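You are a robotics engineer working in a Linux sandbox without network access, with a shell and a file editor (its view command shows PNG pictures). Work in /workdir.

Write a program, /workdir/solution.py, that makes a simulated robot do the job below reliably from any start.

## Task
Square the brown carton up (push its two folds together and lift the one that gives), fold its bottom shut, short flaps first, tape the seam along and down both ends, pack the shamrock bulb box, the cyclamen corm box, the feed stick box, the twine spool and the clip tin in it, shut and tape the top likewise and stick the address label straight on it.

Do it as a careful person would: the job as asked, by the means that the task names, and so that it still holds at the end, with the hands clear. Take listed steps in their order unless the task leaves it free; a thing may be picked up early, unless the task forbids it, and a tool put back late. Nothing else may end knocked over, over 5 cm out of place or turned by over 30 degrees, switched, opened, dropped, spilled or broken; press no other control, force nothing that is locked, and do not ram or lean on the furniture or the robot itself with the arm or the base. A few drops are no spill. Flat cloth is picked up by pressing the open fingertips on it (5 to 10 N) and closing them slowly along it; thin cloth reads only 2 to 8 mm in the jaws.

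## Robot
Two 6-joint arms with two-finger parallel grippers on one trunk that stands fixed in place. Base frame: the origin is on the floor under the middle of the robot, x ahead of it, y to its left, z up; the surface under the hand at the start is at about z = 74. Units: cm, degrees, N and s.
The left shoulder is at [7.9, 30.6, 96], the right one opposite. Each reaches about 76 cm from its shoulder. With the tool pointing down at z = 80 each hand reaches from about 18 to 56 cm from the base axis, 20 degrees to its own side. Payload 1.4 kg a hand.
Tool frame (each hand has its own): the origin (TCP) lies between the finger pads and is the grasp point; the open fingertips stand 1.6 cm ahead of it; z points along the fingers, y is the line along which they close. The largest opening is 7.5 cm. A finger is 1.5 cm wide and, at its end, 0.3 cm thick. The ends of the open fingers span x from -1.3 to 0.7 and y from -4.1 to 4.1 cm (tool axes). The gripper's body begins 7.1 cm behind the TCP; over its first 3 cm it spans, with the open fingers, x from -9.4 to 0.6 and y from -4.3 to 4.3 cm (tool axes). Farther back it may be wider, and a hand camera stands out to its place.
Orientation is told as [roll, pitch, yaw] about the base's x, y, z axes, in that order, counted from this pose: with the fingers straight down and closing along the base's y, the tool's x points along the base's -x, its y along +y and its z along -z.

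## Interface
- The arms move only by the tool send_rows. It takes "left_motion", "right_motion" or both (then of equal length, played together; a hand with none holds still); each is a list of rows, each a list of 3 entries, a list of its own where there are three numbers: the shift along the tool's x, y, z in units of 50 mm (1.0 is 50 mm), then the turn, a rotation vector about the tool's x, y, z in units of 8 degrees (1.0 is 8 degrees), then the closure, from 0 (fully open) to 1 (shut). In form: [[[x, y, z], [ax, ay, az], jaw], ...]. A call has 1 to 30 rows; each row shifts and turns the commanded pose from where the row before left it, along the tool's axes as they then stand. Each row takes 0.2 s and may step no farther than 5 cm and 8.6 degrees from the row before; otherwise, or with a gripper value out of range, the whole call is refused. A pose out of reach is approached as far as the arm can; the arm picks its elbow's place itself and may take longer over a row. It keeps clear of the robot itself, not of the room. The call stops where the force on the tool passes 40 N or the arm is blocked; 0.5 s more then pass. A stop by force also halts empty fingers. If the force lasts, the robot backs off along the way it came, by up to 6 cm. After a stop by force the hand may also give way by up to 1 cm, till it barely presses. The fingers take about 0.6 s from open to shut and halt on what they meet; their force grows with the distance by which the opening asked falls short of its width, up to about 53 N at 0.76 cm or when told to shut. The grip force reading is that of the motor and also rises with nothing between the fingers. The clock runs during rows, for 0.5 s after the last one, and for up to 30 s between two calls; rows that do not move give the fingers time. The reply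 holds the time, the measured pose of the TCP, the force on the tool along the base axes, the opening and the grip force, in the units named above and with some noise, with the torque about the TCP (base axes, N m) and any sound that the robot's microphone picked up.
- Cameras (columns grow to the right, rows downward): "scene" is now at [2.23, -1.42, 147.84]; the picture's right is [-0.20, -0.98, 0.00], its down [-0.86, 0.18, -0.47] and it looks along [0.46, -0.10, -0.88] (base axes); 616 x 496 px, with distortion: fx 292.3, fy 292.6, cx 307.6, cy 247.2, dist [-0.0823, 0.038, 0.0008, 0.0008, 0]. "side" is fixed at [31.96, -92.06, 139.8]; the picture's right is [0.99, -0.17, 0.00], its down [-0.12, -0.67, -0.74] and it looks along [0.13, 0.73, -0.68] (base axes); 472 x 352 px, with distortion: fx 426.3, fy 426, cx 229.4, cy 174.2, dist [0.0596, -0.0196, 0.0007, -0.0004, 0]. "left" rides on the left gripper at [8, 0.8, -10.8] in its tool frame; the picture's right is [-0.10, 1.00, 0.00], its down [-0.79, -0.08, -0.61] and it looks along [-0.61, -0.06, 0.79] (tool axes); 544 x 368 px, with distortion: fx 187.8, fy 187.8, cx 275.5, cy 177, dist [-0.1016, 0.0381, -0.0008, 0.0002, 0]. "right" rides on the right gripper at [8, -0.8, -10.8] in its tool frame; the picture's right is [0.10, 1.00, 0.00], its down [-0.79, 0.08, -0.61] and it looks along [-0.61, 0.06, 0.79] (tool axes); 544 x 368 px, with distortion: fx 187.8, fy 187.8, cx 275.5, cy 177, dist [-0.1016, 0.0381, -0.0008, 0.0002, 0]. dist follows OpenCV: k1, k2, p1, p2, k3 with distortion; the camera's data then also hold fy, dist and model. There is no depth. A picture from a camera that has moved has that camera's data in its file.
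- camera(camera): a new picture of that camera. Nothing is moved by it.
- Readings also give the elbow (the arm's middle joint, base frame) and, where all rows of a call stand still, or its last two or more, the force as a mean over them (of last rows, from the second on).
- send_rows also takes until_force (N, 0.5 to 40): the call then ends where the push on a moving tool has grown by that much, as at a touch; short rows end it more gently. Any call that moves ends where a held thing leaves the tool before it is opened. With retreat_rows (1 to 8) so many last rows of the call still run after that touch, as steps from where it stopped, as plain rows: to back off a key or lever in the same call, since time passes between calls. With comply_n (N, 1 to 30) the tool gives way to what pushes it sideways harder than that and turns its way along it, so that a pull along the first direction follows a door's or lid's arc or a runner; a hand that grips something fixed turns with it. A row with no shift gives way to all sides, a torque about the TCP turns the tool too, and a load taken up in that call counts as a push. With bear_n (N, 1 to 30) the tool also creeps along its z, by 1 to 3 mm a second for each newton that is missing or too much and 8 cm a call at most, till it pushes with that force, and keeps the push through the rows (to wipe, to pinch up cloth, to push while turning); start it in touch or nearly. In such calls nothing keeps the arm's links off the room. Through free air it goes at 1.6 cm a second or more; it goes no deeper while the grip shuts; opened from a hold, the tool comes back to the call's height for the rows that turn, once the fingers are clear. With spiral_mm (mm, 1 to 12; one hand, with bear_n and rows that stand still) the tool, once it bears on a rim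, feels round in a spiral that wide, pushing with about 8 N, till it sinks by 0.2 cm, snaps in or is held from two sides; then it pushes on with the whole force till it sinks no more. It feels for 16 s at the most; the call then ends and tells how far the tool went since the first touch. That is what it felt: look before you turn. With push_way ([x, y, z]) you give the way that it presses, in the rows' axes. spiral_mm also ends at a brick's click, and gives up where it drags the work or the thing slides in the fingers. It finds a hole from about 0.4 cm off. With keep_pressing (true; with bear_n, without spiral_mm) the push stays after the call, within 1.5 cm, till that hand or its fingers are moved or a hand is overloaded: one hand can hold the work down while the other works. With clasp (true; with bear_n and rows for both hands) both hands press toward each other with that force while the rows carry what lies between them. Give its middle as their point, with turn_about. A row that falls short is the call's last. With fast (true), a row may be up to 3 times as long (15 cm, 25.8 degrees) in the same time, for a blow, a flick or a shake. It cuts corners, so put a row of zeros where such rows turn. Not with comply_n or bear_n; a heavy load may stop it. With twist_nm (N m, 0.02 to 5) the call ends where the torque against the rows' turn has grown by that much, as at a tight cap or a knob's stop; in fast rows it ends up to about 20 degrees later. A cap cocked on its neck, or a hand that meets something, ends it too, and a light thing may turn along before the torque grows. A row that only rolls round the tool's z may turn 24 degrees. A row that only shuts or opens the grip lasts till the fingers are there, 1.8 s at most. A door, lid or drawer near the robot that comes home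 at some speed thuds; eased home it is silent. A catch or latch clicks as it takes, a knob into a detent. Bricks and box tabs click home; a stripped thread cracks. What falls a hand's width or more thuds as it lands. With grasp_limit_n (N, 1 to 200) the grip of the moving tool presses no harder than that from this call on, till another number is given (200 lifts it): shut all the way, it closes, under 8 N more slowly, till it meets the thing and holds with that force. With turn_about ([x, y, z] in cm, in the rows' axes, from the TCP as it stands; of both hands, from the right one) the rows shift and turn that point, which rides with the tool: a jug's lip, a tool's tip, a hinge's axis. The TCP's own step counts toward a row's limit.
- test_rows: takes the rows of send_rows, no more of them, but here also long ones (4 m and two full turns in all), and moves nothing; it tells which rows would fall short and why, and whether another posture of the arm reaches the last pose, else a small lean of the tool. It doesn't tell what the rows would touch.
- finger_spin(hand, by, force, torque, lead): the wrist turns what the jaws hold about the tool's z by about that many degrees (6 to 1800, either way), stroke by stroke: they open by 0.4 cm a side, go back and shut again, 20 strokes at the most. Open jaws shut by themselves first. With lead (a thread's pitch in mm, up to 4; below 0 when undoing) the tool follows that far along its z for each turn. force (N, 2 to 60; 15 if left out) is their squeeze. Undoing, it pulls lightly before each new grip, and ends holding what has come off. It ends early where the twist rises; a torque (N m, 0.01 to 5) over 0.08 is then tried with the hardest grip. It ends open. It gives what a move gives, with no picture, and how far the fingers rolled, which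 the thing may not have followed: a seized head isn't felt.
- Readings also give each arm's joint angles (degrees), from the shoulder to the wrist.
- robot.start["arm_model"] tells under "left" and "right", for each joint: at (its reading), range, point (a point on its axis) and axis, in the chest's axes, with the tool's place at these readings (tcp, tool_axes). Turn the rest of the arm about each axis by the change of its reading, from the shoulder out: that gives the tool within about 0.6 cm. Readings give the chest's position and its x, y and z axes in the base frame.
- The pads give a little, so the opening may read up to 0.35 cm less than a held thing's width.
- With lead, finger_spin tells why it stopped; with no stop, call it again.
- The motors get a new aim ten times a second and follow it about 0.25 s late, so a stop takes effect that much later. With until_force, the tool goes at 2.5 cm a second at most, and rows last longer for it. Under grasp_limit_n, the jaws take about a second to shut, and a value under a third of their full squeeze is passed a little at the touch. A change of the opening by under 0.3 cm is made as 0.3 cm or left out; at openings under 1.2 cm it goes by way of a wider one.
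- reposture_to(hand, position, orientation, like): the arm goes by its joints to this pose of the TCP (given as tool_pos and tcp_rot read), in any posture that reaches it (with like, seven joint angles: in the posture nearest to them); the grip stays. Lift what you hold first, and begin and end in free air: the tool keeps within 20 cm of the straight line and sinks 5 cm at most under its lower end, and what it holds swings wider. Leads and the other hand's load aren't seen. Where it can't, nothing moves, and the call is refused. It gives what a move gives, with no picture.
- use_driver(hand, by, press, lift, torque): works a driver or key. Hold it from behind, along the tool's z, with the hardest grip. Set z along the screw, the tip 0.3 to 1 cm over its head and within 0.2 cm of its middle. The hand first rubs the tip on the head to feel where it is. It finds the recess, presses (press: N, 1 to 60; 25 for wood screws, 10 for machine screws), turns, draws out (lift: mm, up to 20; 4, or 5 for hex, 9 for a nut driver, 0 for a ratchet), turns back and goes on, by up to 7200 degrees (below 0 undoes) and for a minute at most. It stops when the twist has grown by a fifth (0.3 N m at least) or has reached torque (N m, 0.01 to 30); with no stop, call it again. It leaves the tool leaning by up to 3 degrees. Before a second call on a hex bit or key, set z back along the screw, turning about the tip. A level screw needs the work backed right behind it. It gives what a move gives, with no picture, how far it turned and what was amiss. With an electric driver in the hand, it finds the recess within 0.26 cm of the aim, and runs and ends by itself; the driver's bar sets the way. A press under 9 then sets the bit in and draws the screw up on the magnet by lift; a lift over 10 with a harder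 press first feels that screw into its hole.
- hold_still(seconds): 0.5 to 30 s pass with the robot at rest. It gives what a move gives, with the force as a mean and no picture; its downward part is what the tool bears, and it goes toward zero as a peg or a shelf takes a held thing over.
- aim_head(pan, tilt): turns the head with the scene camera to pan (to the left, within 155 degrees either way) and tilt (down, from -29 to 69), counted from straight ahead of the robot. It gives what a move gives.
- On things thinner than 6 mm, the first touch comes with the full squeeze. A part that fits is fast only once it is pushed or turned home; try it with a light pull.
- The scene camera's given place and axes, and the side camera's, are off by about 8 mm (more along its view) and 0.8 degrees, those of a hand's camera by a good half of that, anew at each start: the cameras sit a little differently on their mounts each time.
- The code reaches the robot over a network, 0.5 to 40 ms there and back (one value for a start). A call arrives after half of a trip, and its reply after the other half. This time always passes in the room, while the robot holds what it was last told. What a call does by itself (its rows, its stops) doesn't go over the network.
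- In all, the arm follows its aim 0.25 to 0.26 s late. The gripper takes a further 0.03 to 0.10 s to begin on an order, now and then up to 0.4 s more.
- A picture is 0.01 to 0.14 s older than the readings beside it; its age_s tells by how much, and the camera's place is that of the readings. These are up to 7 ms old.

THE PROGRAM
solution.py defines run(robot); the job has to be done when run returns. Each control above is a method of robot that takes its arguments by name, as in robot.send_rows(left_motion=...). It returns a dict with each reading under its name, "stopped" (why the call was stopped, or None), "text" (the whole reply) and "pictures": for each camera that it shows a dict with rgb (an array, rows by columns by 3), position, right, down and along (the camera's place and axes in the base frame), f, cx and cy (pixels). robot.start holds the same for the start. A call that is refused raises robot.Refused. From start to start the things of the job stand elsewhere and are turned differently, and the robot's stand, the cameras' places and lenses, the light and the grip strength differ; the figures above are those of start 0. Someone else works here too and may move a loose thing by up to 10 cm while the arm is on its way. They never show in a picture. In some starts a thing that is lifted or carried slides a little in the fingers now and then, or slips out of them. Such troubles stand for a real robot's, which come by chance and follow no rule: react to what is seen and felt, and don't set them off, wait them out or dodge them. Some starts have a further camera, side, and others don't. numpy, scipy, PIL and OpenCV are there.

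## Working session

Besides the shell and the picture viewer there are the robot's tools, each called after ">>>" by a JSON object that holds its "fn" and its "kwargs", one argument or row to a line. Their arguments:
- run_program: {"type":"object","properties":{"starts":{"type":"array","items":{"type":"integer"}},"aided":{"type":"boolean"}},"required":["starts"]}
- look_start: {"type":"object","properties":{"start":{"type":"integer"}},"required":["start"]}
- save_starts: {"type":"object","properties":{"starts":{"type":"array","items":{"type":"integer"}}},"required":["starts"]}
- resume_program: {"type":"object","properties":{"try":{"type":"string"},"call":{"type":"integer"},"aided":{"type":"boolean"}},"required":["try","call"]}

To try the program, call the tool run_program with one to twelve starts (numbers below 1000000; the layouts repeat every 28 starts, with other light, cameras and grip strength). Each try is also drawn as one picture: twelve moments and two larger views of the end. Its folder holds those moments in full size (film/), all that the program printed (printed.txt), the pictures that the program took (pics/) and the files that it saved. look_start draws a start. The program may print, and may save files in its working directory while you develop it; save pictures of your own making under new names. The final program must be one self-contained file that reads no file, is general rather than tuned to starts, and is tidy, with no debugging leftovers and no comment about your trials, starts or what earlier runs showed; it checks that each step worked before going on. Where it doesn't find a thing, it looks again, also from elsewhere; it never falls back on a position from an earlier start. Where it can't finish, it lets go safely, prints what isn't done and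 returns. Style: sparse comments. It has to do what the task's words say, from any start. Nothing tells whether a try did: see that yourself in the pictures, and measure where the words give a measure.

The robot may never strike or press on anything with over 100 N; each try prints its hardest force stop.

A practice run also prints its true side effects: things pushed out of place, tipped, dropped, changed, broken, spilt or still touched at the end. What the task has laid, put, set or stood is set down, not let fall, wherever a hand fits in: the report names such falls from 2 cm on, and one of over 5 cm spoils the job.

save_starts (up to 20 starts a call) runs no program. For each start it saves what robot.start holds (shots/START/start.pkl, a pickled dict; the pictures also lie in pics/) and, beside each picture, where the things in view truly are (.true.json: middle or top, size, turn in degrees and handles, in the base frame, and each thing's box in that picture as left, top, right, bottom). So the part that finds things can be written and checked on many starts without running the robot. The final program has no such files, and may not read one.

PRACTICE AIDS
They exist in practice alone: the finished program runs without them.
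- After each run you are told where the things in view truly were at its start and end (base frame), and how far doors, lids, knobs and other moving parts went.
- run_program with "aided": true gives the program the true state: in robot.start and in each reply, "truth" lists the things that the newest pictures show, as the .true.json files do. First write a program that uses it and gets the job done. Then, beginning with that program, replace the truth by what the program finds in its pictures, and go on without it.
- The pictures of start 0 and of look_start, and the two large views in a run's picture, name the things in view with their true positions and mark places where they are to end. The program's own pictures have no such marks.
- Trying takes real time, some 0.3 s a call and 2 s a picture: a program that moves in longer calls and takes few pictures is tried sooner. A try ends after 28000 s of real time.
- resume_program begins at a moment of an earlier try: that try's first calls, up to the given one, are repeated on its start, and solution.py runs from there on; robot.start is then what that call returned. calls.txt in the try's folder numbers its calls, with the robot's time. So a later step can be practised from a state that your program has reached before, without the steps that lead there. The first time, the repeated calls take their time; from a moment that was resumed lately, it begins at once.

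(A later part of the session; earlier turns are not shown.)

```bash
cd /workdir; cat src/c_shape.py src/d_plan.py src/e_things.py
```

```text
def edge_points(corners, closed=False, step=1.0):
    corners = np.array(list(corners) + [corners[0]] * closed, float)
    return np.vstack([np.linspace(a, b, int(np.linalg.norm(b - a) / step) + 2) for a, b in zip(corners, corners[1:])])


@lru_cache(64)
def hand_points(opening):
    """Points on the fingers, and on the rest of the hand, in the tool's frame."""
    fingers, body = [], []
    for side in (-1, 1):
        for inner in (0, 1):
            outline = [(0.7, 2.8, -6), (0.7, 2.8, -4.7), (0.7, 0.3, 1.6), (-0.6, 0.3, 1.6), (-3, 1.2, -1.2), (-6.5, 2.4, -4), (-9.4, 2.8, -5.3)]
            fingers.append(edge_points([(x, side * (opening / 2 + y * (1 - inner)), z) for x, y, z in outline], True))
    for z in (-6, -8.4):
        body.append(edge_points([(0.6, 4.5, z), (-9.4, 4.5, z), (-9.4, -4.5, z), (0.6, -4.5, z)], True, 1.5))
    ring = np.radians(np.arange(0, 360, 45))
    for z in (-10.5, -13, -16, -19):
        body.append(np.column_stack([2.9 * np.cos(ring) - HAND_SIDE, 2.9 * np.sin(ring), z + 0 * ring]))
    body.append(edge_points([(-1.5, 0, -12.2), (8, 0, -12.2)]))
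    for y in (-1.9, 1.9):
        body.append([(7.3, y, -12), (8.9, y, -10.4), (10.5, y, -12), (8.9, y, -13.6)])
    return np.vstack(fingers), np.vstack(body)


def arm_balls(hand, q):
    """Middles and radii of balls that cover the arm from the elbow to the wrist."""
    points, axes = chain(hand, q)[:2]
    middles = np.vstack([np.linspace(points[1], points[2], 5), np.linspace(points[2], points[3], 7)[1:], points[4], points[4] + axes[4] * 4.5])
    return middles, vec(4.5, 4.5, 4.5, 4.5, 5, 4, 3.5, 3.5, 3.5, 3.5, 4, 3.3, 3.3)


class Box:
    def __init__(self, middle, axes, size, name=""):
        self.middle, self.axes, self.half, self.name = np.array(middle, float), axes, np.array(size, float) / 2, name

    def distance(self, points):
        d = np.abs((points - self.middle) @ self.axes) - self.half
        return np.linalg.norm(np.maximum(d, 0), axis=-1) + np.minimum(d.max(-1), 0)

    def corners(self):
        signs = np.array([(i, j, k) for i in (-1, 1) for j in (-1, 1) for k in (-1, 1)])
        return self.middle + (signs * self.half) @ self.axes.T


TIP = vec(0, 0, 1.6)
PLATFORM = Box((0, 0, 76), np.eye(3), (32, 100, 20))
MAST = Box((0, 0, 115), np.eye(3), (8, 8, 70))
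LOWEST = vec(-115, -80, 27, -80, -79, -109)
HIGHEST = vec(115, 108, 166, 80, 79, 109)


class Room:
    """What the arms have to keep clear of, and free paths among it."""

    def __init__(self, rig):
        self.rig = rig
        self.boxes = {}
        self.held = {h: np.zeros((0, 3)) for h in HANDS}
        self.rng = np.random.default_rng(0)

    def checker(self, hand, opening, skip=(), extra=(), other=None):
        """A function that gives, for true joint angles, the arm's points and their gaps."""
        name = HANDS[hand == "left"]
        own = np.vstack([*hand_points(opening), self.held[hand]])
        boxes = [b for key, b in self.boxes.items() if not key.startswith(tuple(skip))] + [PLATFORM, MAST, *extra]
        axes = np.hstack([b.axes for b in boxes])
        middles = np.hstack([b.middle @ b.axes for b in boxes])
        halves = np.hstack([b.half for b in boxes])
        balls, radii = shoulder(hand) - np.outer([2, 8], Z), vec(5, 5)
        for p, R, jaw, *_ in [self.rig.goal[name]] if other is None else other:
            arm, thick = arm_balls(name, self.rig.arms[name].joints(p, R))
            rest = np.vstack([*hand_points(7.5 * (1 - jaw)), self.held[name]])[::3] @ R.T + p
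            balls, radii = np.vstack([balls, arm, rest]), np.r_[radii, thick + 1.5, np.full(len(rest), 1.5)]
        shift = self.rig.arms[hand].errors[6:9]

        def gaps(q):
            p, R = chain(hand, q)[2:]
            arm, thick = arm_balls(hand, q)
            points = np.vstack([arm[5:], own @ R.T + p]) + shift
            thick = np.r_[thick[5:], np.zeros(len(own))]
            d = (np.abs(points @ axes - middles) - halves).reshape(len(points), -1, 3)
            d = np.sqrt((np.maximum(d, 0) ** 2).sum(-1)) + np.minimum(d.max(-1), 0)
            return points, np.minimum(d.min(1), (cdist(points, balls) - radii).min(1)) - thick
        return gaps

    def gap(self, hand, p, R, opening=7.5, **more):
        return self.checker(hand, opening, **more)(self.rig.arms[hand].joints(p, R))[1].min()

    def ease(self, hand, tip, R, point=TIP, opening=0.0, stiff=(1, 1, 1), near=None, wanted=2.0, slope=0.3, play=90, **more):
        """Turns the hand about its working point, as little as reach and clearance ask. Gives p, R and a cost."""
        gaps, arm = self.checker(hand, opening, **more), self.rig.arms[hand]
        ends = point + np.outer([-0.5, 0.5], Y) * opening

        def faults(v):
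            axes = R @ from_rotvec(v)
            p = tip - axes @ point
            q, spare = solve_arm(hand, p - arm.errors[6:9], axes)[:2]
            points, d = gaps(q)
            away = cdist(points, ends @ axes.T + p).min(1)
            short = np.maximum(np.minimum(wanted, slope * (away - 2.5)) - d, 0) * (away > 1.5)
            asked = q - arm.errors[:6]
            limits = np.maximum(np.r_[LOWEST + 7 - asked, asked - HIGHEST + 7, 8 - spare], 0)
            smooth = 0 * v if near is None else rotvec(near.T @ axes) * 0.06
            return np.r_[v * stiff * 0.05, np.maximum(np.abs(v) - play, 0) * 0.4, smooth, limits * 0.5, 2.5 * short.max(), 0.5 * np.linalg.norm(short)]

        first = np.zeros(3) if near is None else rotvec(R.T @ near) * (np.array(stiff) < 5)
        fit = least_squares(lambda u: faults(u - 1000), first + 1000, diff_step=3e-4, x_scale=10, max_nfev=15, ftol=3e-3)
        R = R @ from_rotvec(fit.x - 1000)
        return tip - R @ point, R, fit.cost

    def stroke(self, hand, tips, choices, scenes=None, others=None, after=None, **more):
        """Poses along a working point's path, from the best of several nominal orientations (one, or one a step)."""
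        best = (np.inf, None)
        for choice in choices:
            poses, cost, near = [], 0, after
            for i, tip in enumerate(tips):
                here = dict(more, **({"extra": scenes[i]} if scenes else {}), **({"other": [others[i]]} if others else {}))
                p, near, part = self.ease(hand, tip, choice if np.ndim(choice) == 2 else choice[i], near=near, **here)
                poses.append((p, near))
                cost += part / len(tips)
                if cost > best[0]:
                    break
            else:
                best = (cost, poses)
        self.cost = best[0]
        return best[1]

    def path(self, hand, q0, q1, gap, wanted):
        zero = self.rig.arms[hand].errors[:6]
        low, high = np.minimum(LOWEST + zero, np.minimum(q0, q1)), np.maximum(HIGHEST + zero, np.maximum(q0, q1))
        weight = vec(1, 1, 0.8, 0.45, 0.35, 0.3)
        ends = [(q, min(wanted, gap(q)) - 0.25) for q in (q0, q1)]

        def length(a, b):
            return np.linalg.norm((a - b) * weight, axis=-1)

        def free(a, b):
            count = int(length(a, b) / 1.5) + 2
            for i in self.rng.permutation(count):
                q = a + (b - a) * i / (count - 1)
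                if gap(q) < min([wanted] + [g + 0.15 * length(q, e) for e, g in ends]):
                    return False
            return True

        route = [q0, q1] if free(q0, q1) else None
        trees = [[[q0]], [[q1]]]
        for attempt in range(3000):
            if route:
                break
            tree, other = trees[attempt % 2], trees[1 - attempt % 2]
            target = np.clip(q0 + (q1 - q0) * self.rng.random(6) + self.rng.normal(size=6) * (8 + attempt / 25) / weight, low, high)
            near = min(tree, key=lambda branch: length(branch[-1], target))
            target = near[-1] + (target - near[-1]) * min(1, self.rng.uniform(4, 30) / length(near[-1], target))
            if free(near[-1], target):
                tree.append(near + [target])
                near = min(other, key=lambda branch: length(branch[-1], target))
                if free(target, near[-1]):
                    route = (tree[-1] + near[::-1])[::1 - 2 * (attempt % 2)]
        if not route:
            raise Failed(f"no free way for the {hand} arm")
        for _ in range(40 if len(route) > 2 else 0):
            if len(route) > 2:
                i, j = np.sort(self.rng.choice(len(route) - 1, 2, replace=False))
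                a, b = (route[k] + (route[k + 1] - route[k]) * self.rng.random() for k in (i, j))
                if free(a, b):
                    route = route[:i + 1] + [a, b] + route[j + 1:]
        along = np.r_[0, np.cumsum([max(length(a, b), np.abs(a - b).max() * 0.5) + 1e-9 for a, b in zip(route, route[1:])])]
        stations = np.linspace(0, along[-1], int(along[-1] / 3) + 2)[1:]
        return np.column_stack([np.interp(stations, along, column) for column in np.array(route).T])

    def travel(self, hand, p, R, jaw=None, wanted=3.0, **more):
        rig, arm = self.rig, self.rig.arms[hand]
        jaw = rig.goal[hand][2] if jaw is None else jaw
        near, R = reachable(hand, p - arm.errors[6:9], R)
        if np.linalg.norm(near + arm.errors[6:9] - p) > 2:
            raise Failed(f"the {hand} arm does not reach {np.round(p)}")
        p = near + arm.errors[6:9]
        gaps = self.checker(hand, max(rig.opening(hand), 7.5 * (1 - jaw)), **more)
        route = self.path(hand, arm.joints(*rig.goal[hand][:2]), arm.joints(p, R), lambda q: gaps(q)[1].min(), wanted)
        poses = [chain(hand, q)[2:] for q in route]
        if not rig.follow({hand: [(at + arm.errors[6:9], axes, jaw, NO_PUSH) for at, axes in poses]}, step=4.8, spin=8.3):
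            raise Failed(f"the {hand} arm was stopped on its way: {rig.last['stopped']}")


TABLE = 74.0
LONG, WIDE, CARD, FLAP = 24.35, 17.35, 0.35, 8.6
RIM = (5.1, 4.7)


class Carton:
    """Axes: along the seam, across it, and from bottom to top. Walls 0 and 2 are the long ones; end 0 is the bottom."""

    def __init__(self, middle, axes, shear=90.0, flaps=None):
        self.middle, self.axes, self.shear = np.array(middle, float), axes, shear
        self.flaps = np.zeros((2, 4)) if flaps is None else np.array(flaps, float)

    def but(self, **changes):
        return Carton(**dict(vars(self), **changes))

    def wall(self, i):
        """Middle, direction, outward normal and length."""
        a, b, h = self.axes.T
        side, sign = a * cos(self.shear) - b * sin(self.shear), 1 if i < 2 else -1
        if i % 2:
            return self.middle + sign * a * LONG / 2, side, sign * cross(h, side), WIDE
        return self.middle - sign * side * WIDE / 2, a, sign * b, LONG

    def flap(self, end, i, angle=None):
        """Hinge middle, hinge direction, direction toward the free edge and outward normal."""
        middle, along, out, _ = self.wall(i)
        up, angle = self.axes[:, 2] * (2 * end - 1), self.flaps[end, i] if angle is None else angle
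        return middle + up * RIM[i % 2], along, up * cos(angle) - out * sin(angle), out * cos(angle) + up * sin(angle)

    def panels(self, without=()):
        boxes = []
        for i in range(4):
            middle, along, out, length = self.wall(i)
            boxes.append(Box(middle, np.column_stack([along, self.axes[:, 2], out]), (length + CARD, 2 * RIM[i % 2], CARD)))
            for end in (0, 1):
                if (end, i) not in without:
                    hinge, along, way, out = self.flap(end, i)
                    boxes.append(Box(hinge + way * FLAP / 2, np.column_stack([along, way, out]), (length - CARD, FLAP, CARD)))
        return boxes

    def corners(self):
        return np.vstack([b.corners() for b in self.panels()])

    def on_table(self, lift=0.0):
        return self.but(middle=self.middle + Z * (TABLE + lift - self.corners()[:, 2].min()))

    def folded(self, angles):
        flaps = self.flaps.copy()
        flaps[self.upper, list(angles)] = list(angles.values())
        return self.but(flaps=flaps)

    def frame(self):
        """Level directions to the right along the seam and away from the robot, and the middle of the shut upper face."""
        ex = unit(self.axes[:, 0] * vec(1, 1, 0))
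        return ex, cross(Z, ex), self.middle + Z * (RIM[0] + CARD / 2)

    def sides(self):
        """The near and the far long wall."""
        return (0, 2) if self.axes[:, 1] @ self.frame()[1] < 0 else (2, 0)

    @property
    def upper(self):
        return int(self.axes[2, 2] > 0)


def lying_carton(foot, ex, shear):
    """foot: the middle of the wall that lies on the table."""
    middle = vec(*foot[:2], TABLE + CARD / 2) + (ex * cos(shear) + Z * sin(shear)) * WIDE / 2
    return Carton(middle, np.column_stack([ex, -Z, cross(Z, ex)]), shear)


class Item:
    def __init__(self, name, middle, yaw, size):
        self.name, self.middle, self.yaw, self.size = name, np.array(middle, float), yaw, np.array(size, float)
        self.round = size[0] == size[1]

    def at(self, place, yaw, floor=TABLE):
        return Item(self.name, vec(*place[:2], floor + self.size[2] / 2), yaw, self.size)

    def box(self):
        return Box(self.middle, turn(Z, self.yaw), self.size)

    def yaws(self):
        return self.yaw + np.arange(0, 360, 20 if self.round else 180)

    def grip(self, yaw, lean, bank=0.0):
        """The fingers lean toward the yaw, and bank sideways."""
        way = heading(yaw)
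        R = turn(way, bank) @ aim(way * sin(lean) - Z * cos(lean), -way)
        height = max(self.size[2] / 2 - 0.9, 2.1 - self.size[2] / 2)
        return self.middle + Z * height - way * (0.4 if self.round else 1.1) * sin(lean) / sin(33), R
```

```bash
cd /workdir; cat src/g_square.py src/h_fold.py
```

```text
def pressed(poses, jaw, forces, point=TIP):
    forces = np.broadcast_to(forces, (len(poses), 3))
    return [(p, R, jaw, (force, point)) for (p, R), force in zip(poses, forces)]


def spun(z, x, angles=(0, -50, 50, -100, 100)):
    return [aim(z, turn(z, a) @ x) for a in angles]


class Hands:
    def __init__(self, rig, room):
        self.rig, self.room = rig, room

    def must(self, paths, **options):
        if not self.rig.follow(paths, **options):
            raise Failed(f"a move was cut short: {self.rig.last['stopped'] or 'out of reach'}")

    def square(self, flat, shift):
        """Pushes the folds together, lifts the right one and folds the tube well past square, so that it stays open."""
        rig, room = self.rig, self.room
        ex, ey = flat.axes[:, 0], flat.axes[:, 2]
        foot = flat.wall(0)[0] * vec(1, 1, 0) + Z * TABLE
        line = foot - ey * 3

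        def way(angle):
            return ex * cos(angle) + Z * sin(angle)

        # angle, share of the shift, push along the wall and across it, the right hand's lean
        steps = [(2.4, 0, 17, 0, 10), (9, 0, 17, 2, 10), (15, 0, 15, 3.5, 10), (26, 0, 12, 3.5, 10), (36, 0, 9, 3, 10),
                 (47, 0.1, 8, 3, 7), (60, 0.5, 7, 3, 0), (75, 1, 8, 3, -10), (90, 1, 10, 3, -23),
                 (105, 1, 10, 2.5, -35), (120, 1, 7, 2.5, -42), (138, 1, 4, 2.5, -46)]
        scenes = [lying_carton(foot + ex * shift * s[1], ex, s[0]).panels() for s in steps]
        tips = [line + ex * (12.1 + shift * s) + way(a) * 17.2 + Z * 0.6 for a, s, *_ in steps]
        axes = [aim(-way(90 - s[4]) + ey * 0.15, -ey) for s in steps]
        flank = vec(0, -0.8 * np.sign(axes[0][:, 1] @ ex), 0.4)
        right = room.stroke("right", tips, [axes], scenes, point=flank, stiff=(6, 0.7, 6), other=())
        report(room,'right',right)
        right = pressed(right, 1, [way(a + 90) * across - way(a) * along for a, _, along, across, _ in steps], flank)
        tips = [line + ex * (shift * s - 12.6) + Z * (0.6 * (a > 40) + 0.1) for a, s, *_ in steps[:9]]
        leans = [(turn(Z, a) @ ex, sign) for a, sign in ((0, 1), (0, -1), (25, -1), (50, -1), (65, -1))]
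        choices = [aim(d * sin(33) - Z * cos(33), cross(Z, d) * sign) for d, sign in leans]
        left = room.stroke("left", tips[:3], choices, scenes, stiff=(20, 20, 20), wanted=1.5, other=())
        report(room,'left',left)
        left += room.stroke("left", tips[3:], [left[-1][1]], scenes[3:], after=left[-1][1], other=())
        report(room,'left',left)
        left = pressed(left, 1, [(ex * cos(a) - Z * 0.35) * n if a < 40 else ex * 6 for a, _, n, *_ in steps[:9]])

        for hand, path, out in (("left", left, -ex), ("right", right, ex)):
            room.travel(hand, path[0][0] + out * 1.5 + Z * 9, *path[0][1:3], extra=scenes[0])
        self.must({"left": [(left[0][0] - ex * 1.3 + Z,), (left[0][0] - ex * 1.3, None, None, (-Z * 3, TIP))],
                   "right": [(right[0][0] + ex * 1.5 + Z,), (right[0][0] + ex * 1.5, None, None, (-Z, TIP))]}, step=1.5)
        self.must({"left": [(*left[0][:3], (ex * 5 - Z * 4, TIP))], "right": [(*right[0][:3], (-ex * 3 - Z, flank))]}, step=0.3)
        show(rig,'touch')
        self.must({"left": [(None, None, None, (ex * n - Z * 6, TIP)) for n in (7, 9, 12, 15, 17)],
                   "right": [(None, None, None, (-ex * n, flank)) for n in (6, 9, 12, 15, 17)]})
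        self.must({"left": left[1:5], "right": right[1:5]}, step=0.6)
        show(rig,'36'); rig.look('scene'); c=true_carton(lying_carton(foot,ex,36))
        if c.shear<15: raise Failed('plank')
        self.must({"left": left[5:], "right": right[5:9]}, step=0.7)
        show(rig,'90'); rig.look('scene'); c=true_carton(c)
        p, R = left[-1][:2]
        self.must({"left": [(p - ex * 2 + Z, R, 1, NO_PUSH), (p - ex * 5 + Z * 10,), (p - ex * 18 + Z * 18 - ey * 6,)]})
        self.must({"right": right[9:]}, step=0.6)
        rig.wait(2)
        show(rig,'over',['right']); rig.look('scene'); true_carton(c)
        p, R = right[8][:2]
        self.must({"right": right[10:7:-1] + [(p, R, 1, NO_PUSH)]}, step=0.8)
        self.must({"right": [(p + way(30) * 5,), (p + way(30) * 9 + Z * 3,)]}, step=0.6)
        return lying_carton(foot + ex * shift, ex, 88)

    def clasp_poses(self, states, spot):
        """Two left fingertips and the shut right ones on the end walls, at the same spot of each."""
        room = self.room
        scenes = [c.panels() for c in states]
        tips = {h: [c.middle + c.axes @ vec(side * (LONG + CARD) / 2, *spot) for c in states] for h, side in zip(HANDS, (-1, 1))}
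        sides = [(k, sign) for k in (2, 1) for sign in (1, -1) if max(sign * c.axes[2, k] for c in states) < 0.3 and (k == 2 or abs(spot[1]) < 1.6)]
        choices = [[aim(c.axes[:, 0], c.axes[:, k] * sign) @ turn(Y, 20) for c in states] for k, sign in sides]
        left = room.stroke("left", tips["left"], choices, scenes, opening=5.6, stiff=(30, 0.4, 30), play=30, other=())
        report(room,'left',left)
        cost = room.cost
        ex = states[0].axes[:, 0]
        right = room.stroke("right", tips["right"], spun(cross(Z, ex) * 0.7 - ex - Z * 0.5, -Z), scenes, stiff=(0.6, 0.6, 0.3), other=())
        report(room,'right',right)
        return left, right, cost + room.cost

    def tip_over(self, carton, place, ex, degrees, spot, lift=2.0, force=8.0):
        """Lifts the carton between both hands, turns it about its seam and sets it down at the place."""
        rig, room = self.rig, self.room
        carton = carton.but(shear=90.0).on_table()
        yaw = np.degrees(np.arctan2(cross(carton.axes[:, 0], ex)[2], carton.axes[:, 0] @ ex))
        states = [carton]
        for s in np.linspace(0, 1, 7):
            axes = turn(Z, yaw * s) @ carton.axes @ turn(X, degrees * s)
            states.append(carton.but(middle=carton.middle + (vec(*place[:2], 0) - carton.middle) * s, axes=axes).on_table(lift))
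        states.append(states[-1].on_table(-0.2))
        left, right, _ = self.clasp_poses(states, spot)
        ways = np.array([c.axes[:, 0] for c in states])
        paths = {"left": pressed(left, 0.25, ways * force), "right": pressed(right, 1, -ways * force)}
        out = {"left": -1, "right": 1}
        for h in HANDS:
            room.travel(h, paths[h][0][0] + ways[0] * out[h] * 4, *paths[h][0][1:3], wanted=2.5, extra=carton.panels())
        self.must({h: [paths[h][0][:3]] for h in HANDS}, step=0.7)
        self.must({h: [(None, None, None, (paths[h][0][3][0] * k / 5, TIP)) for k in range(1, 6)] for h in HANDS})
        show(rig,'clasp'); rig.look('scene'); true_carton(states[0])
        self.must({h: paths[h][1:5] for h in HANDS}, step=1.0, spin=4)
        show(rig,'half'); rig.look('scene'); true_carton(states[4])
        self.must({h: paths[h][5:-1] for h in HANDS}, step=1.0, spin=4)
        show(rig,'turned'); rig.look('scene'); true_carton(states[-2])
        self.must({h: paths[h][-1:] for h in HANDS}, step=0.5)
        self.must({h: [(None, None, None, (paths[h][-1][3][0] * k / 4, TIP)) for k in (3, 2, 1, 0)] for h in HANDS})
        self.must({h: [(paths[h][-1][0] + ways[-1] * out[h] * 4,)] for h in HANDS}, step=0.8)
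        return states[-1].on_table()


HEEL = vec(-5, 0, -1.85)


class Folder(Hands):
    def flap_stroke(self, hand, carton, i, angles, choices, force, radius=6.7, shift=0.0, **more):
        tips, scenes, forces = [], [], []
        for a in angles:
            hinge, _, way, out = carton.flap(carton.upper, i, a)
            tips.append(hinge + way * radius + out * 0.4 + carton.axes[:, 0] * shift)
            scenes.append(carton.folded({i: a}).panels())
            forces.append(-out * force)
        poses = self.room.stroke(hand, tips, choices, scenes, **more)
        report(self.room,hand,poses,f'flap{i}')
        return pressed(poses, 1, forces)

    def approach(self, hand, pose, offset, carton, wanted=2.5):
        self.room.travel(hand, pose[0] + offset, pose[1], pose[2], wanted=wanted, extra=carton.panels())

    def fold_short(self, carton, peak):
        angles = np.linspace(0, peak, 10)
        paths = {}
        for hand, i in zip(HANDS, (3, 1)):
            out = carton.wall(i)[2]
            axes = [aim(-out * sin(lean) - Z * cos(lean), out) for lean in np.interp(angles, (0, 135), (55, 12))]
            paths[hand] = self.flap_stroke(hand, carton, i, angles, [axes], 3.0, other=())
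            self.approach(hand, paths[hand][0], out * 3, carton)
        self.must(paths, step=0.8)
        self.must({h: [p[:3] + (NO_PUSH,) for p in path[:1:-1]] for h, path in paths.items()}, step=1.2)
        return carton.folded({1: peak * 0.55, 3: peak * 0.55})

    def pinch_poses(self, carton, i, angles, **more):
        """The left hand on the left edge of a long flap, rolling with it."""
        ex = carton.frame()[0]
        flaps = [carton.flap(carton.upper, i, a) for a in angles]
        tips = [hinge + way * 7 - ex * 10.8 for hinge, _, way, _ in flaps]
        choices = [[aim(ex * cos(dip) - way * sin(dip), -way) for _, _, way, _ in flaps] for dip in (10, 25, 0)]
        scenes = [carton.panels(without=[(carton.upper, i)])] * len(angles)
        poses = self.room.stroke("left", tips, choices, scenes, point=np.zeros(3), opening=0.4, stiff=(40, 4, 40), **more)
        report(self.room,'left',poses,f'pinch{i}')
        return pressed(poses, 1, -Z * 2)

    def take_flap(self, carton, pose):
        p, R = pose[:2]
        self.approach("left", (p, R, 0.4), -R[:, 2] * 6, carton, 2)
        self.must({"left": [(p,)]}, step=1)
        self.must({"left": [(p, R, 1)]})
        show(self.rig,'pinch',['left'])

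    def leave_flap(self, path):
        p, R = path[3][:2]
        self.must({"left": [q[:3] + (NO_PUSH,) for q in path[:2:-1]]}, step=1, spin=5)
        self.must({"left": [(p, R, 0.6)]})
        self.must({"left": [(p - R[:, 2] * 6,)]}, step=1)

    def fold_long(self, carton):
        rig = self.rig
        ex, ey, top = carton.frame()
        near, far = carton.sides()
        flat = carton.folded({1: 90, 3: 90})
        R = aim(-ex * sin(37) - Z * cos(37), Z)
        bar = (top + ey * 2.2 - Z * 0.8 - R @ HEEL, R, 1, (-Z * 4, HEEL))
        above = self.room.ease("right", top + ey * 2.5 + Z * 10 + ex * 4, R, HEEL, other=(), extra=flat.panels())[:2] + (1, NO_PUSH)
        angles = (0, 14, 28, 42, 55, 66, 76)
        path = self.pinch_poses(flat, near, angles, other=())
        self.take_flap(carton, path[0])
        self.approach("right", above, 0, carton, 2)
        self.must({"right": [(bar[0] + Z * 4, R), bar]}, step=0.8)
        self.must({"left": path[:4]}, step=0.7, spin=4)
        show(rig,'45'); rig.look('scene'); true_carton(carton)
        self.must({"right": [(bar[0] + Z, R, 1, NO_PUSH), (bar[0] + Z * 4,), above, (above[0] + ex * 8 - ey * 4,)]}, step=1.2)
        self.must({"left": path[4:]}, step=0.7, spin=4)
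        show(rig,'76',['left']); rig.look('scene'); true_carton(carton)
        self.leave_flap(path)
        rig.look('scene'); carton=true_carton(carton)
        path = self.pinch_poses(carton, far, angles)
        self.take_flap(carton, path[0])
        self.must({"left": path}, step=0.7, spin=4)
        show(rig,'76',['left']); rig.look('scene'); true_carton(carton)
        self.leave_flap(path)
        return carton.folded({near: 41, far: 41})

    def hold_shut(self, carton):
        """The right hand presses the far flap flat, then the open left hand takes the near one along and holds both."""
        ex, ey, _ = carton.frame()
        near, far = carton.sides()
        angles = (18, 35, 50, 65, 80, 92)
        right = self.flap_stroke("right", carton, far, angles, spun(-ex * 0.7 - Z, -ey), 4, 6.3, 3, stiff=(0.6, 0.6, 0.4), other=())
        self.approach("right", right[0], ey + Z, carton, 2)
        self.must({"right": [right[0][:3]] + right[1:]}, step=0.6)
        carton = carton.folded({far: 90})
        flaps = [carton.flap(carton.upper, near, a) for a in angles]
        tips = [hinge + way * r + out * 0.4 + ey * 3.9 - ex * 8 for (hinge, _, way, out), r in zip(flaps, np.linspace(6, 4.6, 6))]
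        scenes = [carton.folded({near: a}).panels() for a in angles]
        choices = [aim(ex * sin(a) - Z * cos(a), -Z) for a in (40, 25)] + [aim(ex * sin(45) - Z * cos(45), Z)]
        poses = self.room.stroke("left", tips, choices, scenes, opening=7.5, stiff=(20, 0.5, 20))
        report(self.room,'left',poses,'hold')
        left = pressed(poses, 0, [-f[3] * n for f, n in zip(flaps, (0, 3, 4, 5, 7, 12))])
        self.approach("left", left[0], Z * 3.5, carton, 1.5)
        self.must({"left": left + [()]}, step=0.6)
        p = right[-1][0]
        self.must({"right": [(p, None, 1, NO_PUSH), (p + Z * 5 + ex * 2,)]}, step=1.2)
        return carton.folded({0: 90, 1: 90, 2: 90, 3: 90})
```

```bash
cd /workdir; cat src/i_tape.py src/j_pack.py
```

```text
SOFT_GRIP, FULL_GRIP = 12, 200
ROLLER, ROLLER_RADIUS, GUN_WEIGHT = vec(14.15, -5.05, 0), 1.2, 4.2
GUN_POINTS = np.array([(3.9 + 5.25 * cos(a), 1 + 5.25 * sin(a), z) for z in (-2.9, 2.9) for a in range(0, 360, 30)]
                      + [p for z in (-2.9, 2.9) for p in ((15.3, -5, z), (14.15, -6.2, z), (13.2, -2.4, z), (-15.3, -1.65, z / 2))])
CARRY_GRIP = (vec(-6.4, -1.65, 0.1), rpy(0, -45, 0))
WORK_GRIP = (vec(-6.4, -1.65, -0.3), turn(Y, -15) @ rpy(0, 0, 180))


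def gripping(gun, grip):
    return gun[0] + gun[1] @ grip[0], gun[1] @ grip[1]


def gun_at(roller, way, tilt):
    """The gun upright on its roller, rolling along a level way; a negative tilt leans the handle ahead."""
    axes = aim(cross(Z, way), way * sin(tilt) - Z * cos(tilt))
    return roller - axes @ ROLLER, axes


def gun_boxes(gun):
    middle, axes = gun
    return {"gun head": Box(middle + axes @ vec(7, 0, 0), axes, (17, 12.5, 5.8)),
            "gun handle": Box(middle + axes @ vec(-8.4, -1.65, 0), axes, (14, 3, 3.4))}


class Taper(Folder):
    def take_gun(self, gun, grip):
        rig, room = self.rig, self.room
        p, R = gripping(gun, grip)
        room.boxes.update(gun_boxes(gun))
        room.travel("right", p + Z * 8 - R[:, 2] * 2, R, 0.25, extra=self.carton.panels())
        self.must({"right": [(p,)]}, step=1.5)
        self.must({"right": [(p, R, 1)]}, grasp_limit_n=FULL_GRIP)
        del room.boxes["gun head"], room.boxes["gun handle"]
        room.held["right"] = (GUN_POINTS - grip[0]) @ grip[1]
        rig.arms["right"].loads["gun"] = (-Z * GUN_WEIGHT, (vec(1, -0.5, 0) - grip[0]) @ grip[1])
        self.must({"right": [(p + Z * 5,)]}, step=1)

    def lay_gun(self, gun, grip):
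        rig, room = self.rig, self.room
        p, R = gripping(gun, grip)
        room.travel("right", p + Z * 4, R, extra=self.carton.panels())
        self.must({"right": [(p,)]}, step=1)
        del rig.arms["right"].loads["gun"]
        self.must({"right": [(p,), ()]})
        self.must({"right": [(p, R, 0.25)]})
        self.must({"right": [(p + Z * 8,)]}, step=2)
        room.held["right"] = np.zeros((0, 3))
        room.boxes.update(gun_boxes(gun))

    def gun_path(self, carton, steps):
        """steps: the roller's place along the seam and above it, the gun's tilt, and the push along the seam and up."""
        ex, _, top = carton.frame()
        point = (ROLLER - WORK_GRIP[0]) @ WORK_GRIP[1]
        return [(*gripping(gun_at(top + ex * s + Z * z, -ex, tilt), WORK_GRIP), 1, (ex * along + Z * up, point)) for s, z, tilt, along, up in steps]

    def hold_aside(self, carton, gun_path):
        """Pins the carton by its far flap, clear of the gun's way."""
        ex, ey, top = carton.frame()
        tip = top - ex * 8.5 + ey * 6.5
        choices = [R for a in (-30, -50) for R in spun(turn(Z, a) @ ex * sin(52) - Z * cos(52), -Z, (-55, 0, 55))]
        poses = self.room.stroke("left", [tip], choices, [carton.panels()], stiff=(0.6, 0.6, 0.3), wanted=3, other=gun_path)
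        report(self.room,'left',poses,'aside')
        p, R = poses[0]
        self.approach("left", (p, R, 1), Z * 4, carton, 2)
        self.must({"left": [(p,), (p, R, 1, (-Z * 6, TIP)), (p, R, 1, (-Z * 13, TIP))]}, step=0.8)

    def tape(self, carton):
        rig, room = self.rig, self.room
        ex, ey, top = carton.frame()

        def roll(steps, brace=None):
            paths = {"right": self.gun_path(carton, steps)}
            if brace is not None:
                paths["left"] = [(None, None, None, (ex * brace - Z * 13, TIP))]
            self.must(paths, step=0.6, spin=3)

        def let_go():
            self.must({"left": [(None, None, None, NO_PUSH), (rig.goal["left"][0] + Z * 4 - ex * 1.5,)]}, step=1)

        room.travel("right", *self.gun_path(carton, [(17, -6.5, 12, 0, 0)])[0][:2], extra=carton.panels(), wanted=2)
        roll([(13.6, -6.5, 12, 0, 0)], 0)
        roll([(13.5, -6.5, 12, -6, 0), (13.5, -1.5, 12, -6, 2)], 5)
        show(rig,'up'); rig.look('scene'); true_carton(carton)
        roll([(13.5, 0, 12, -3, 2), (13.2, 2.0, 10, 0, 1), (11.8, 2.0, 8, 0, 0), (11.5, 1.3, 6, 0, 0)], 1)
        roll([(11.5, 1.3, 6, 0, -6), (1, 1.3, 0, -1, -6)], 1)
        let_go()
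        over = [(-6, 1.3, -15, 0, -6), (-10.5, 1.3, -35, 0, -6), (-12.2, 1.3, -45, 0, -4), (-13.5, 1.6, -50, 0, 0),
                (-14.8, 0.5, -54, 0, 0), (-14.8, -1.8, -55, 0, 0), (-13.5, -1.8, -55, 0, 0)]
        down = [(-13.5, -1.8, -55, 6, 0), (-13.5, -6.7, -55, 6, -1)]
        self.hold_aside(carton, self.gun_path(carton, over[:2] + over[4:5] + down[1:]))
        roll(over)
        roll(down, -4)
        show(rig,'down'); rig.look('scene'); true_carton(carton)
        roll([(-13.5, -6.7, -42, 5, 0), (-14, -6.7, -28, 4, 0)], -3)
        roll([(-14.2, -6.7, -28, 0, 0), (-18, -5, -28, 0, 0), (-19, 4, -28, 0, 0)], 0)
        let_go()


# along the seam, across it, the fingers' way (toward which end) and their leans
BOX_SLOTS = [(6.5, -3.3, 1, (31, 35, 27)), (6.4, 2.3, 1, (31, 35, 27)), (-6.4, 2.3, -1, (31, 35, 27))]
ROUND_SLOTS = [(-6.4, -3.4, -1, (34, 37)), (-0.7, -3.4, -1, (0, 5))]


def jaw_for(opening):
    return float(np.clip(1 - opening / 7.5, 0, 1))


class Packer(Taper):
    def merit(self, hand, item, pose, extra):
        """How well the hand fits at an item: positive where it reaches and is clear."""
        p, R = pose
        spare = min(self.rig.arms[hand].reach(p + Z * up, R) for up in (0, 4)) - 8
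        if spare < 0:
            return spare
        opening = min(7.5, item.size[1] + 2)
        return min(spare / 5, 3, self.room.gap(hand, p, R, opening, skip=("table", "item " + item.name), extra=extra, other=()) - 0.4)

    def pick(self, hand, item, pose, carton):
        rig, room = self.rig, self.room
        p, R = pose
        jaw = jaw_for(item.size[1] + 2.2)
        room.travel(hand, p + Z * 6, R, jaw, wanted=2, extra=carton.panels())
        self.must({hand: [(p,)]}, step=1.2)
        self.must({hand: [(p, R, 1)]}, grasp_limit_n=SOFT_GRIP)
        show(rig,'grip '+item.name,[hand]); print('    ',rig.last[hand+'_gripper_force'])
        del room.boxes["item " + item.name]
        room.held[hand] = (item.box().corners() - p) @ R
        self.must({hand: [(p + Z * 6,)]}, step=1.5)

    def release(self, hand, item):
        self.must({hand: [(None, None, jaw_for(item.size[1] + 1.0))]})
        self.room.held[hand] = np.zeros((0, 3))
        self.room.boxes["item " + item.name] = item.box()

    def best_packing(self, item, carton, slots):
        ex, ey, _ = carton.frame()
        panels, options = carton.panels(), [(-np.inf,)]
        for slot in slots:
            s, t, side, leans = slot
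            placed = item.at(carton.middle + ex * s + ey * t, bearing(ex * side), TABLE + 2 * CARD)
            for lean in leans:
                for yaw in item.yaws():
                    pose = item.grip(yaw, lean)
                    options.append((self.merit("right", item, pose, panels) - 0.3 * leans.index(lean), pose, slot, placed, placed.grip(placed.yaw, lean)))
        return max(options, key=lambda option: option[0])

    def stow(self, item, placed, pose, carton):
        """Lowers the held item along the carton's middle, then shifts it to its place."""
        ex, ey, _ = carton.frame()
        p, R = pose
        foot = R.T @ (placed.middle - p - Z * placed.size[2] / 2)
        p, R, _ = self.room.ease("right", p + R @ foot, R, foot, item.size[1] + 1, (2, 4, 6), wanted=1.0, skip=("table", "item"), extra=carton.panels(), other=())
        print('     bank',rotvec(pose[1].T@R))
        middle = p - ey * ((p - carton.middle) @ ey) * 0.8
        middle += ex * (np.clip((p - carton.middle) @ ex, -5, 5) - (p - carton.middle) @ ex)
        tips = [middle + Z * up for up in (21.5, 17, 12, 7)]
        poses = self.room.stroke("right", tips, [R], [carton.panels()] * 4, point=np.zeros(3), opening=item.size[1], wanted=1.5, other=())
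        report(self.room,'right',poses,'stow')
        self.room.travel("right", *poses[0], wanted=2, extra=carton.panels())
        self.must({"right": poses[1:] + [(p + Z * 4.5, R)]}, step=1.5)
        self.must({"right": [(p - Z * 0.3,), ()]}, step=0.7)
        show(self.rig,'down',['right'])
        self.release("right", placed)
        self.must({"right": [(p + Z * 4.5,)] + poses[::-1]}, step=2)

    def best_relay(self, item, carton, slots):
        """A way for the left hand to set the item where the right one can take it."""
        panels = carton.panels()
        takes = [(self.merit("left", item, item.grip(yaw, lean, bank), panels) - abs(bank) / 8 - lean / 60, yaw, lean, bank)
                 for yaw in item.yaws() for lean in (0, 15, 30, 40) for bank in ((0,) if item.round else (0, -12, 12, -22, 22))]
        _, yaw, lean, bank = max(takes)
        table, best = self.room.boxes["table"], (-np.inf,)
        others = [b for key, b in self.room.boxes.items() if key not in ("table", "item " + item.name)] + panels
        spots = [vec(x, y, TABLE) for x in range(26, 54, 3) for y in range(-12, 22, 3)]
        spots = [s for s in spots if all(table.distance(s + 5 * d - Z) < 0 for d in (-X, Y)) and min(b.distance(s + Z * 2) for b in others) > 7]
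        for spot in sorted(spots, key=lambda s: np.linalg.norm(s - shoulder("right")))[:14]:
            for to in range(-120, 61, 30):
                moved = item.at(spot, to)
                merit = self.merit("left", moved, moved.grip(to, lean, bank), panels)
                if merit > best[0]:
                    best = max(best, (min(merit, self.best_packing(moved, carton, slots[:1])[0]), moved), key=lambda option: option[0])
                if best[0] > 1.5:
                    break
            if best[0] > 1.5:
                break
        print('relay',item.name,max(takes),best[0],best[1].middle,best[1].yaw)
        return item.grip(yaw, lean, bank), best[1], best[1].grip(best[1].yaw, lean, bank)

    def rest(self, hand, carton):
        p, R = REST[hand]
        if np.linalg.norm(self.rig.goal[hand][0] - p) > 1:
            self.room.travel(hand, p, R, extra=carton.panels())

    def pack(self, items, carton):
        slots = {False: list(BOX_SLOTS), True: list(ROUND_SLOTS)}
        for item in sorted(items, key=lambda i: np.linalg.norm(i.middle - shoulder("right"))):
            free = slots[item.round]
            option = self.best_packing(item, carton, free)
            print('pack',item.name,option[0])
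            if option[0] < 0.5:
                take, moved, (p, R) = self.best_relay(item, carton, free)
                self.rest("right", carton)
                self.pick("left", item, take, carton)
                self.room.travel("left", p + Z * 5, R, wanted=2, extra=carton.panels())
                self.must({"left": [(p - Z * 0.3,), ()]}, step=0.8)
                self.release("left", moved)
                self.must({"left": [(p + Z * 7,)]}, step=2)
                item = moved
                option = self.best_packing(item, carton, free)
            _, take, slot, placed, pose = option
            self.rest("left", carton)
            self.pick("right", item, take, carton)
            self.stow(item, placed, pose, carton)
            free.remove(slot)
            self.rig.look('scene'); truth(self.rig,item.name); print('     wanted',placed.middle,placed.yaw); carton=true_carton(carton)
        return carton


REST = {"left": (vec(32, 40, 100), rpy(0, -25, 0)), "right": (vec(34, -42, 102), rpy(0, -25, 0))}
```

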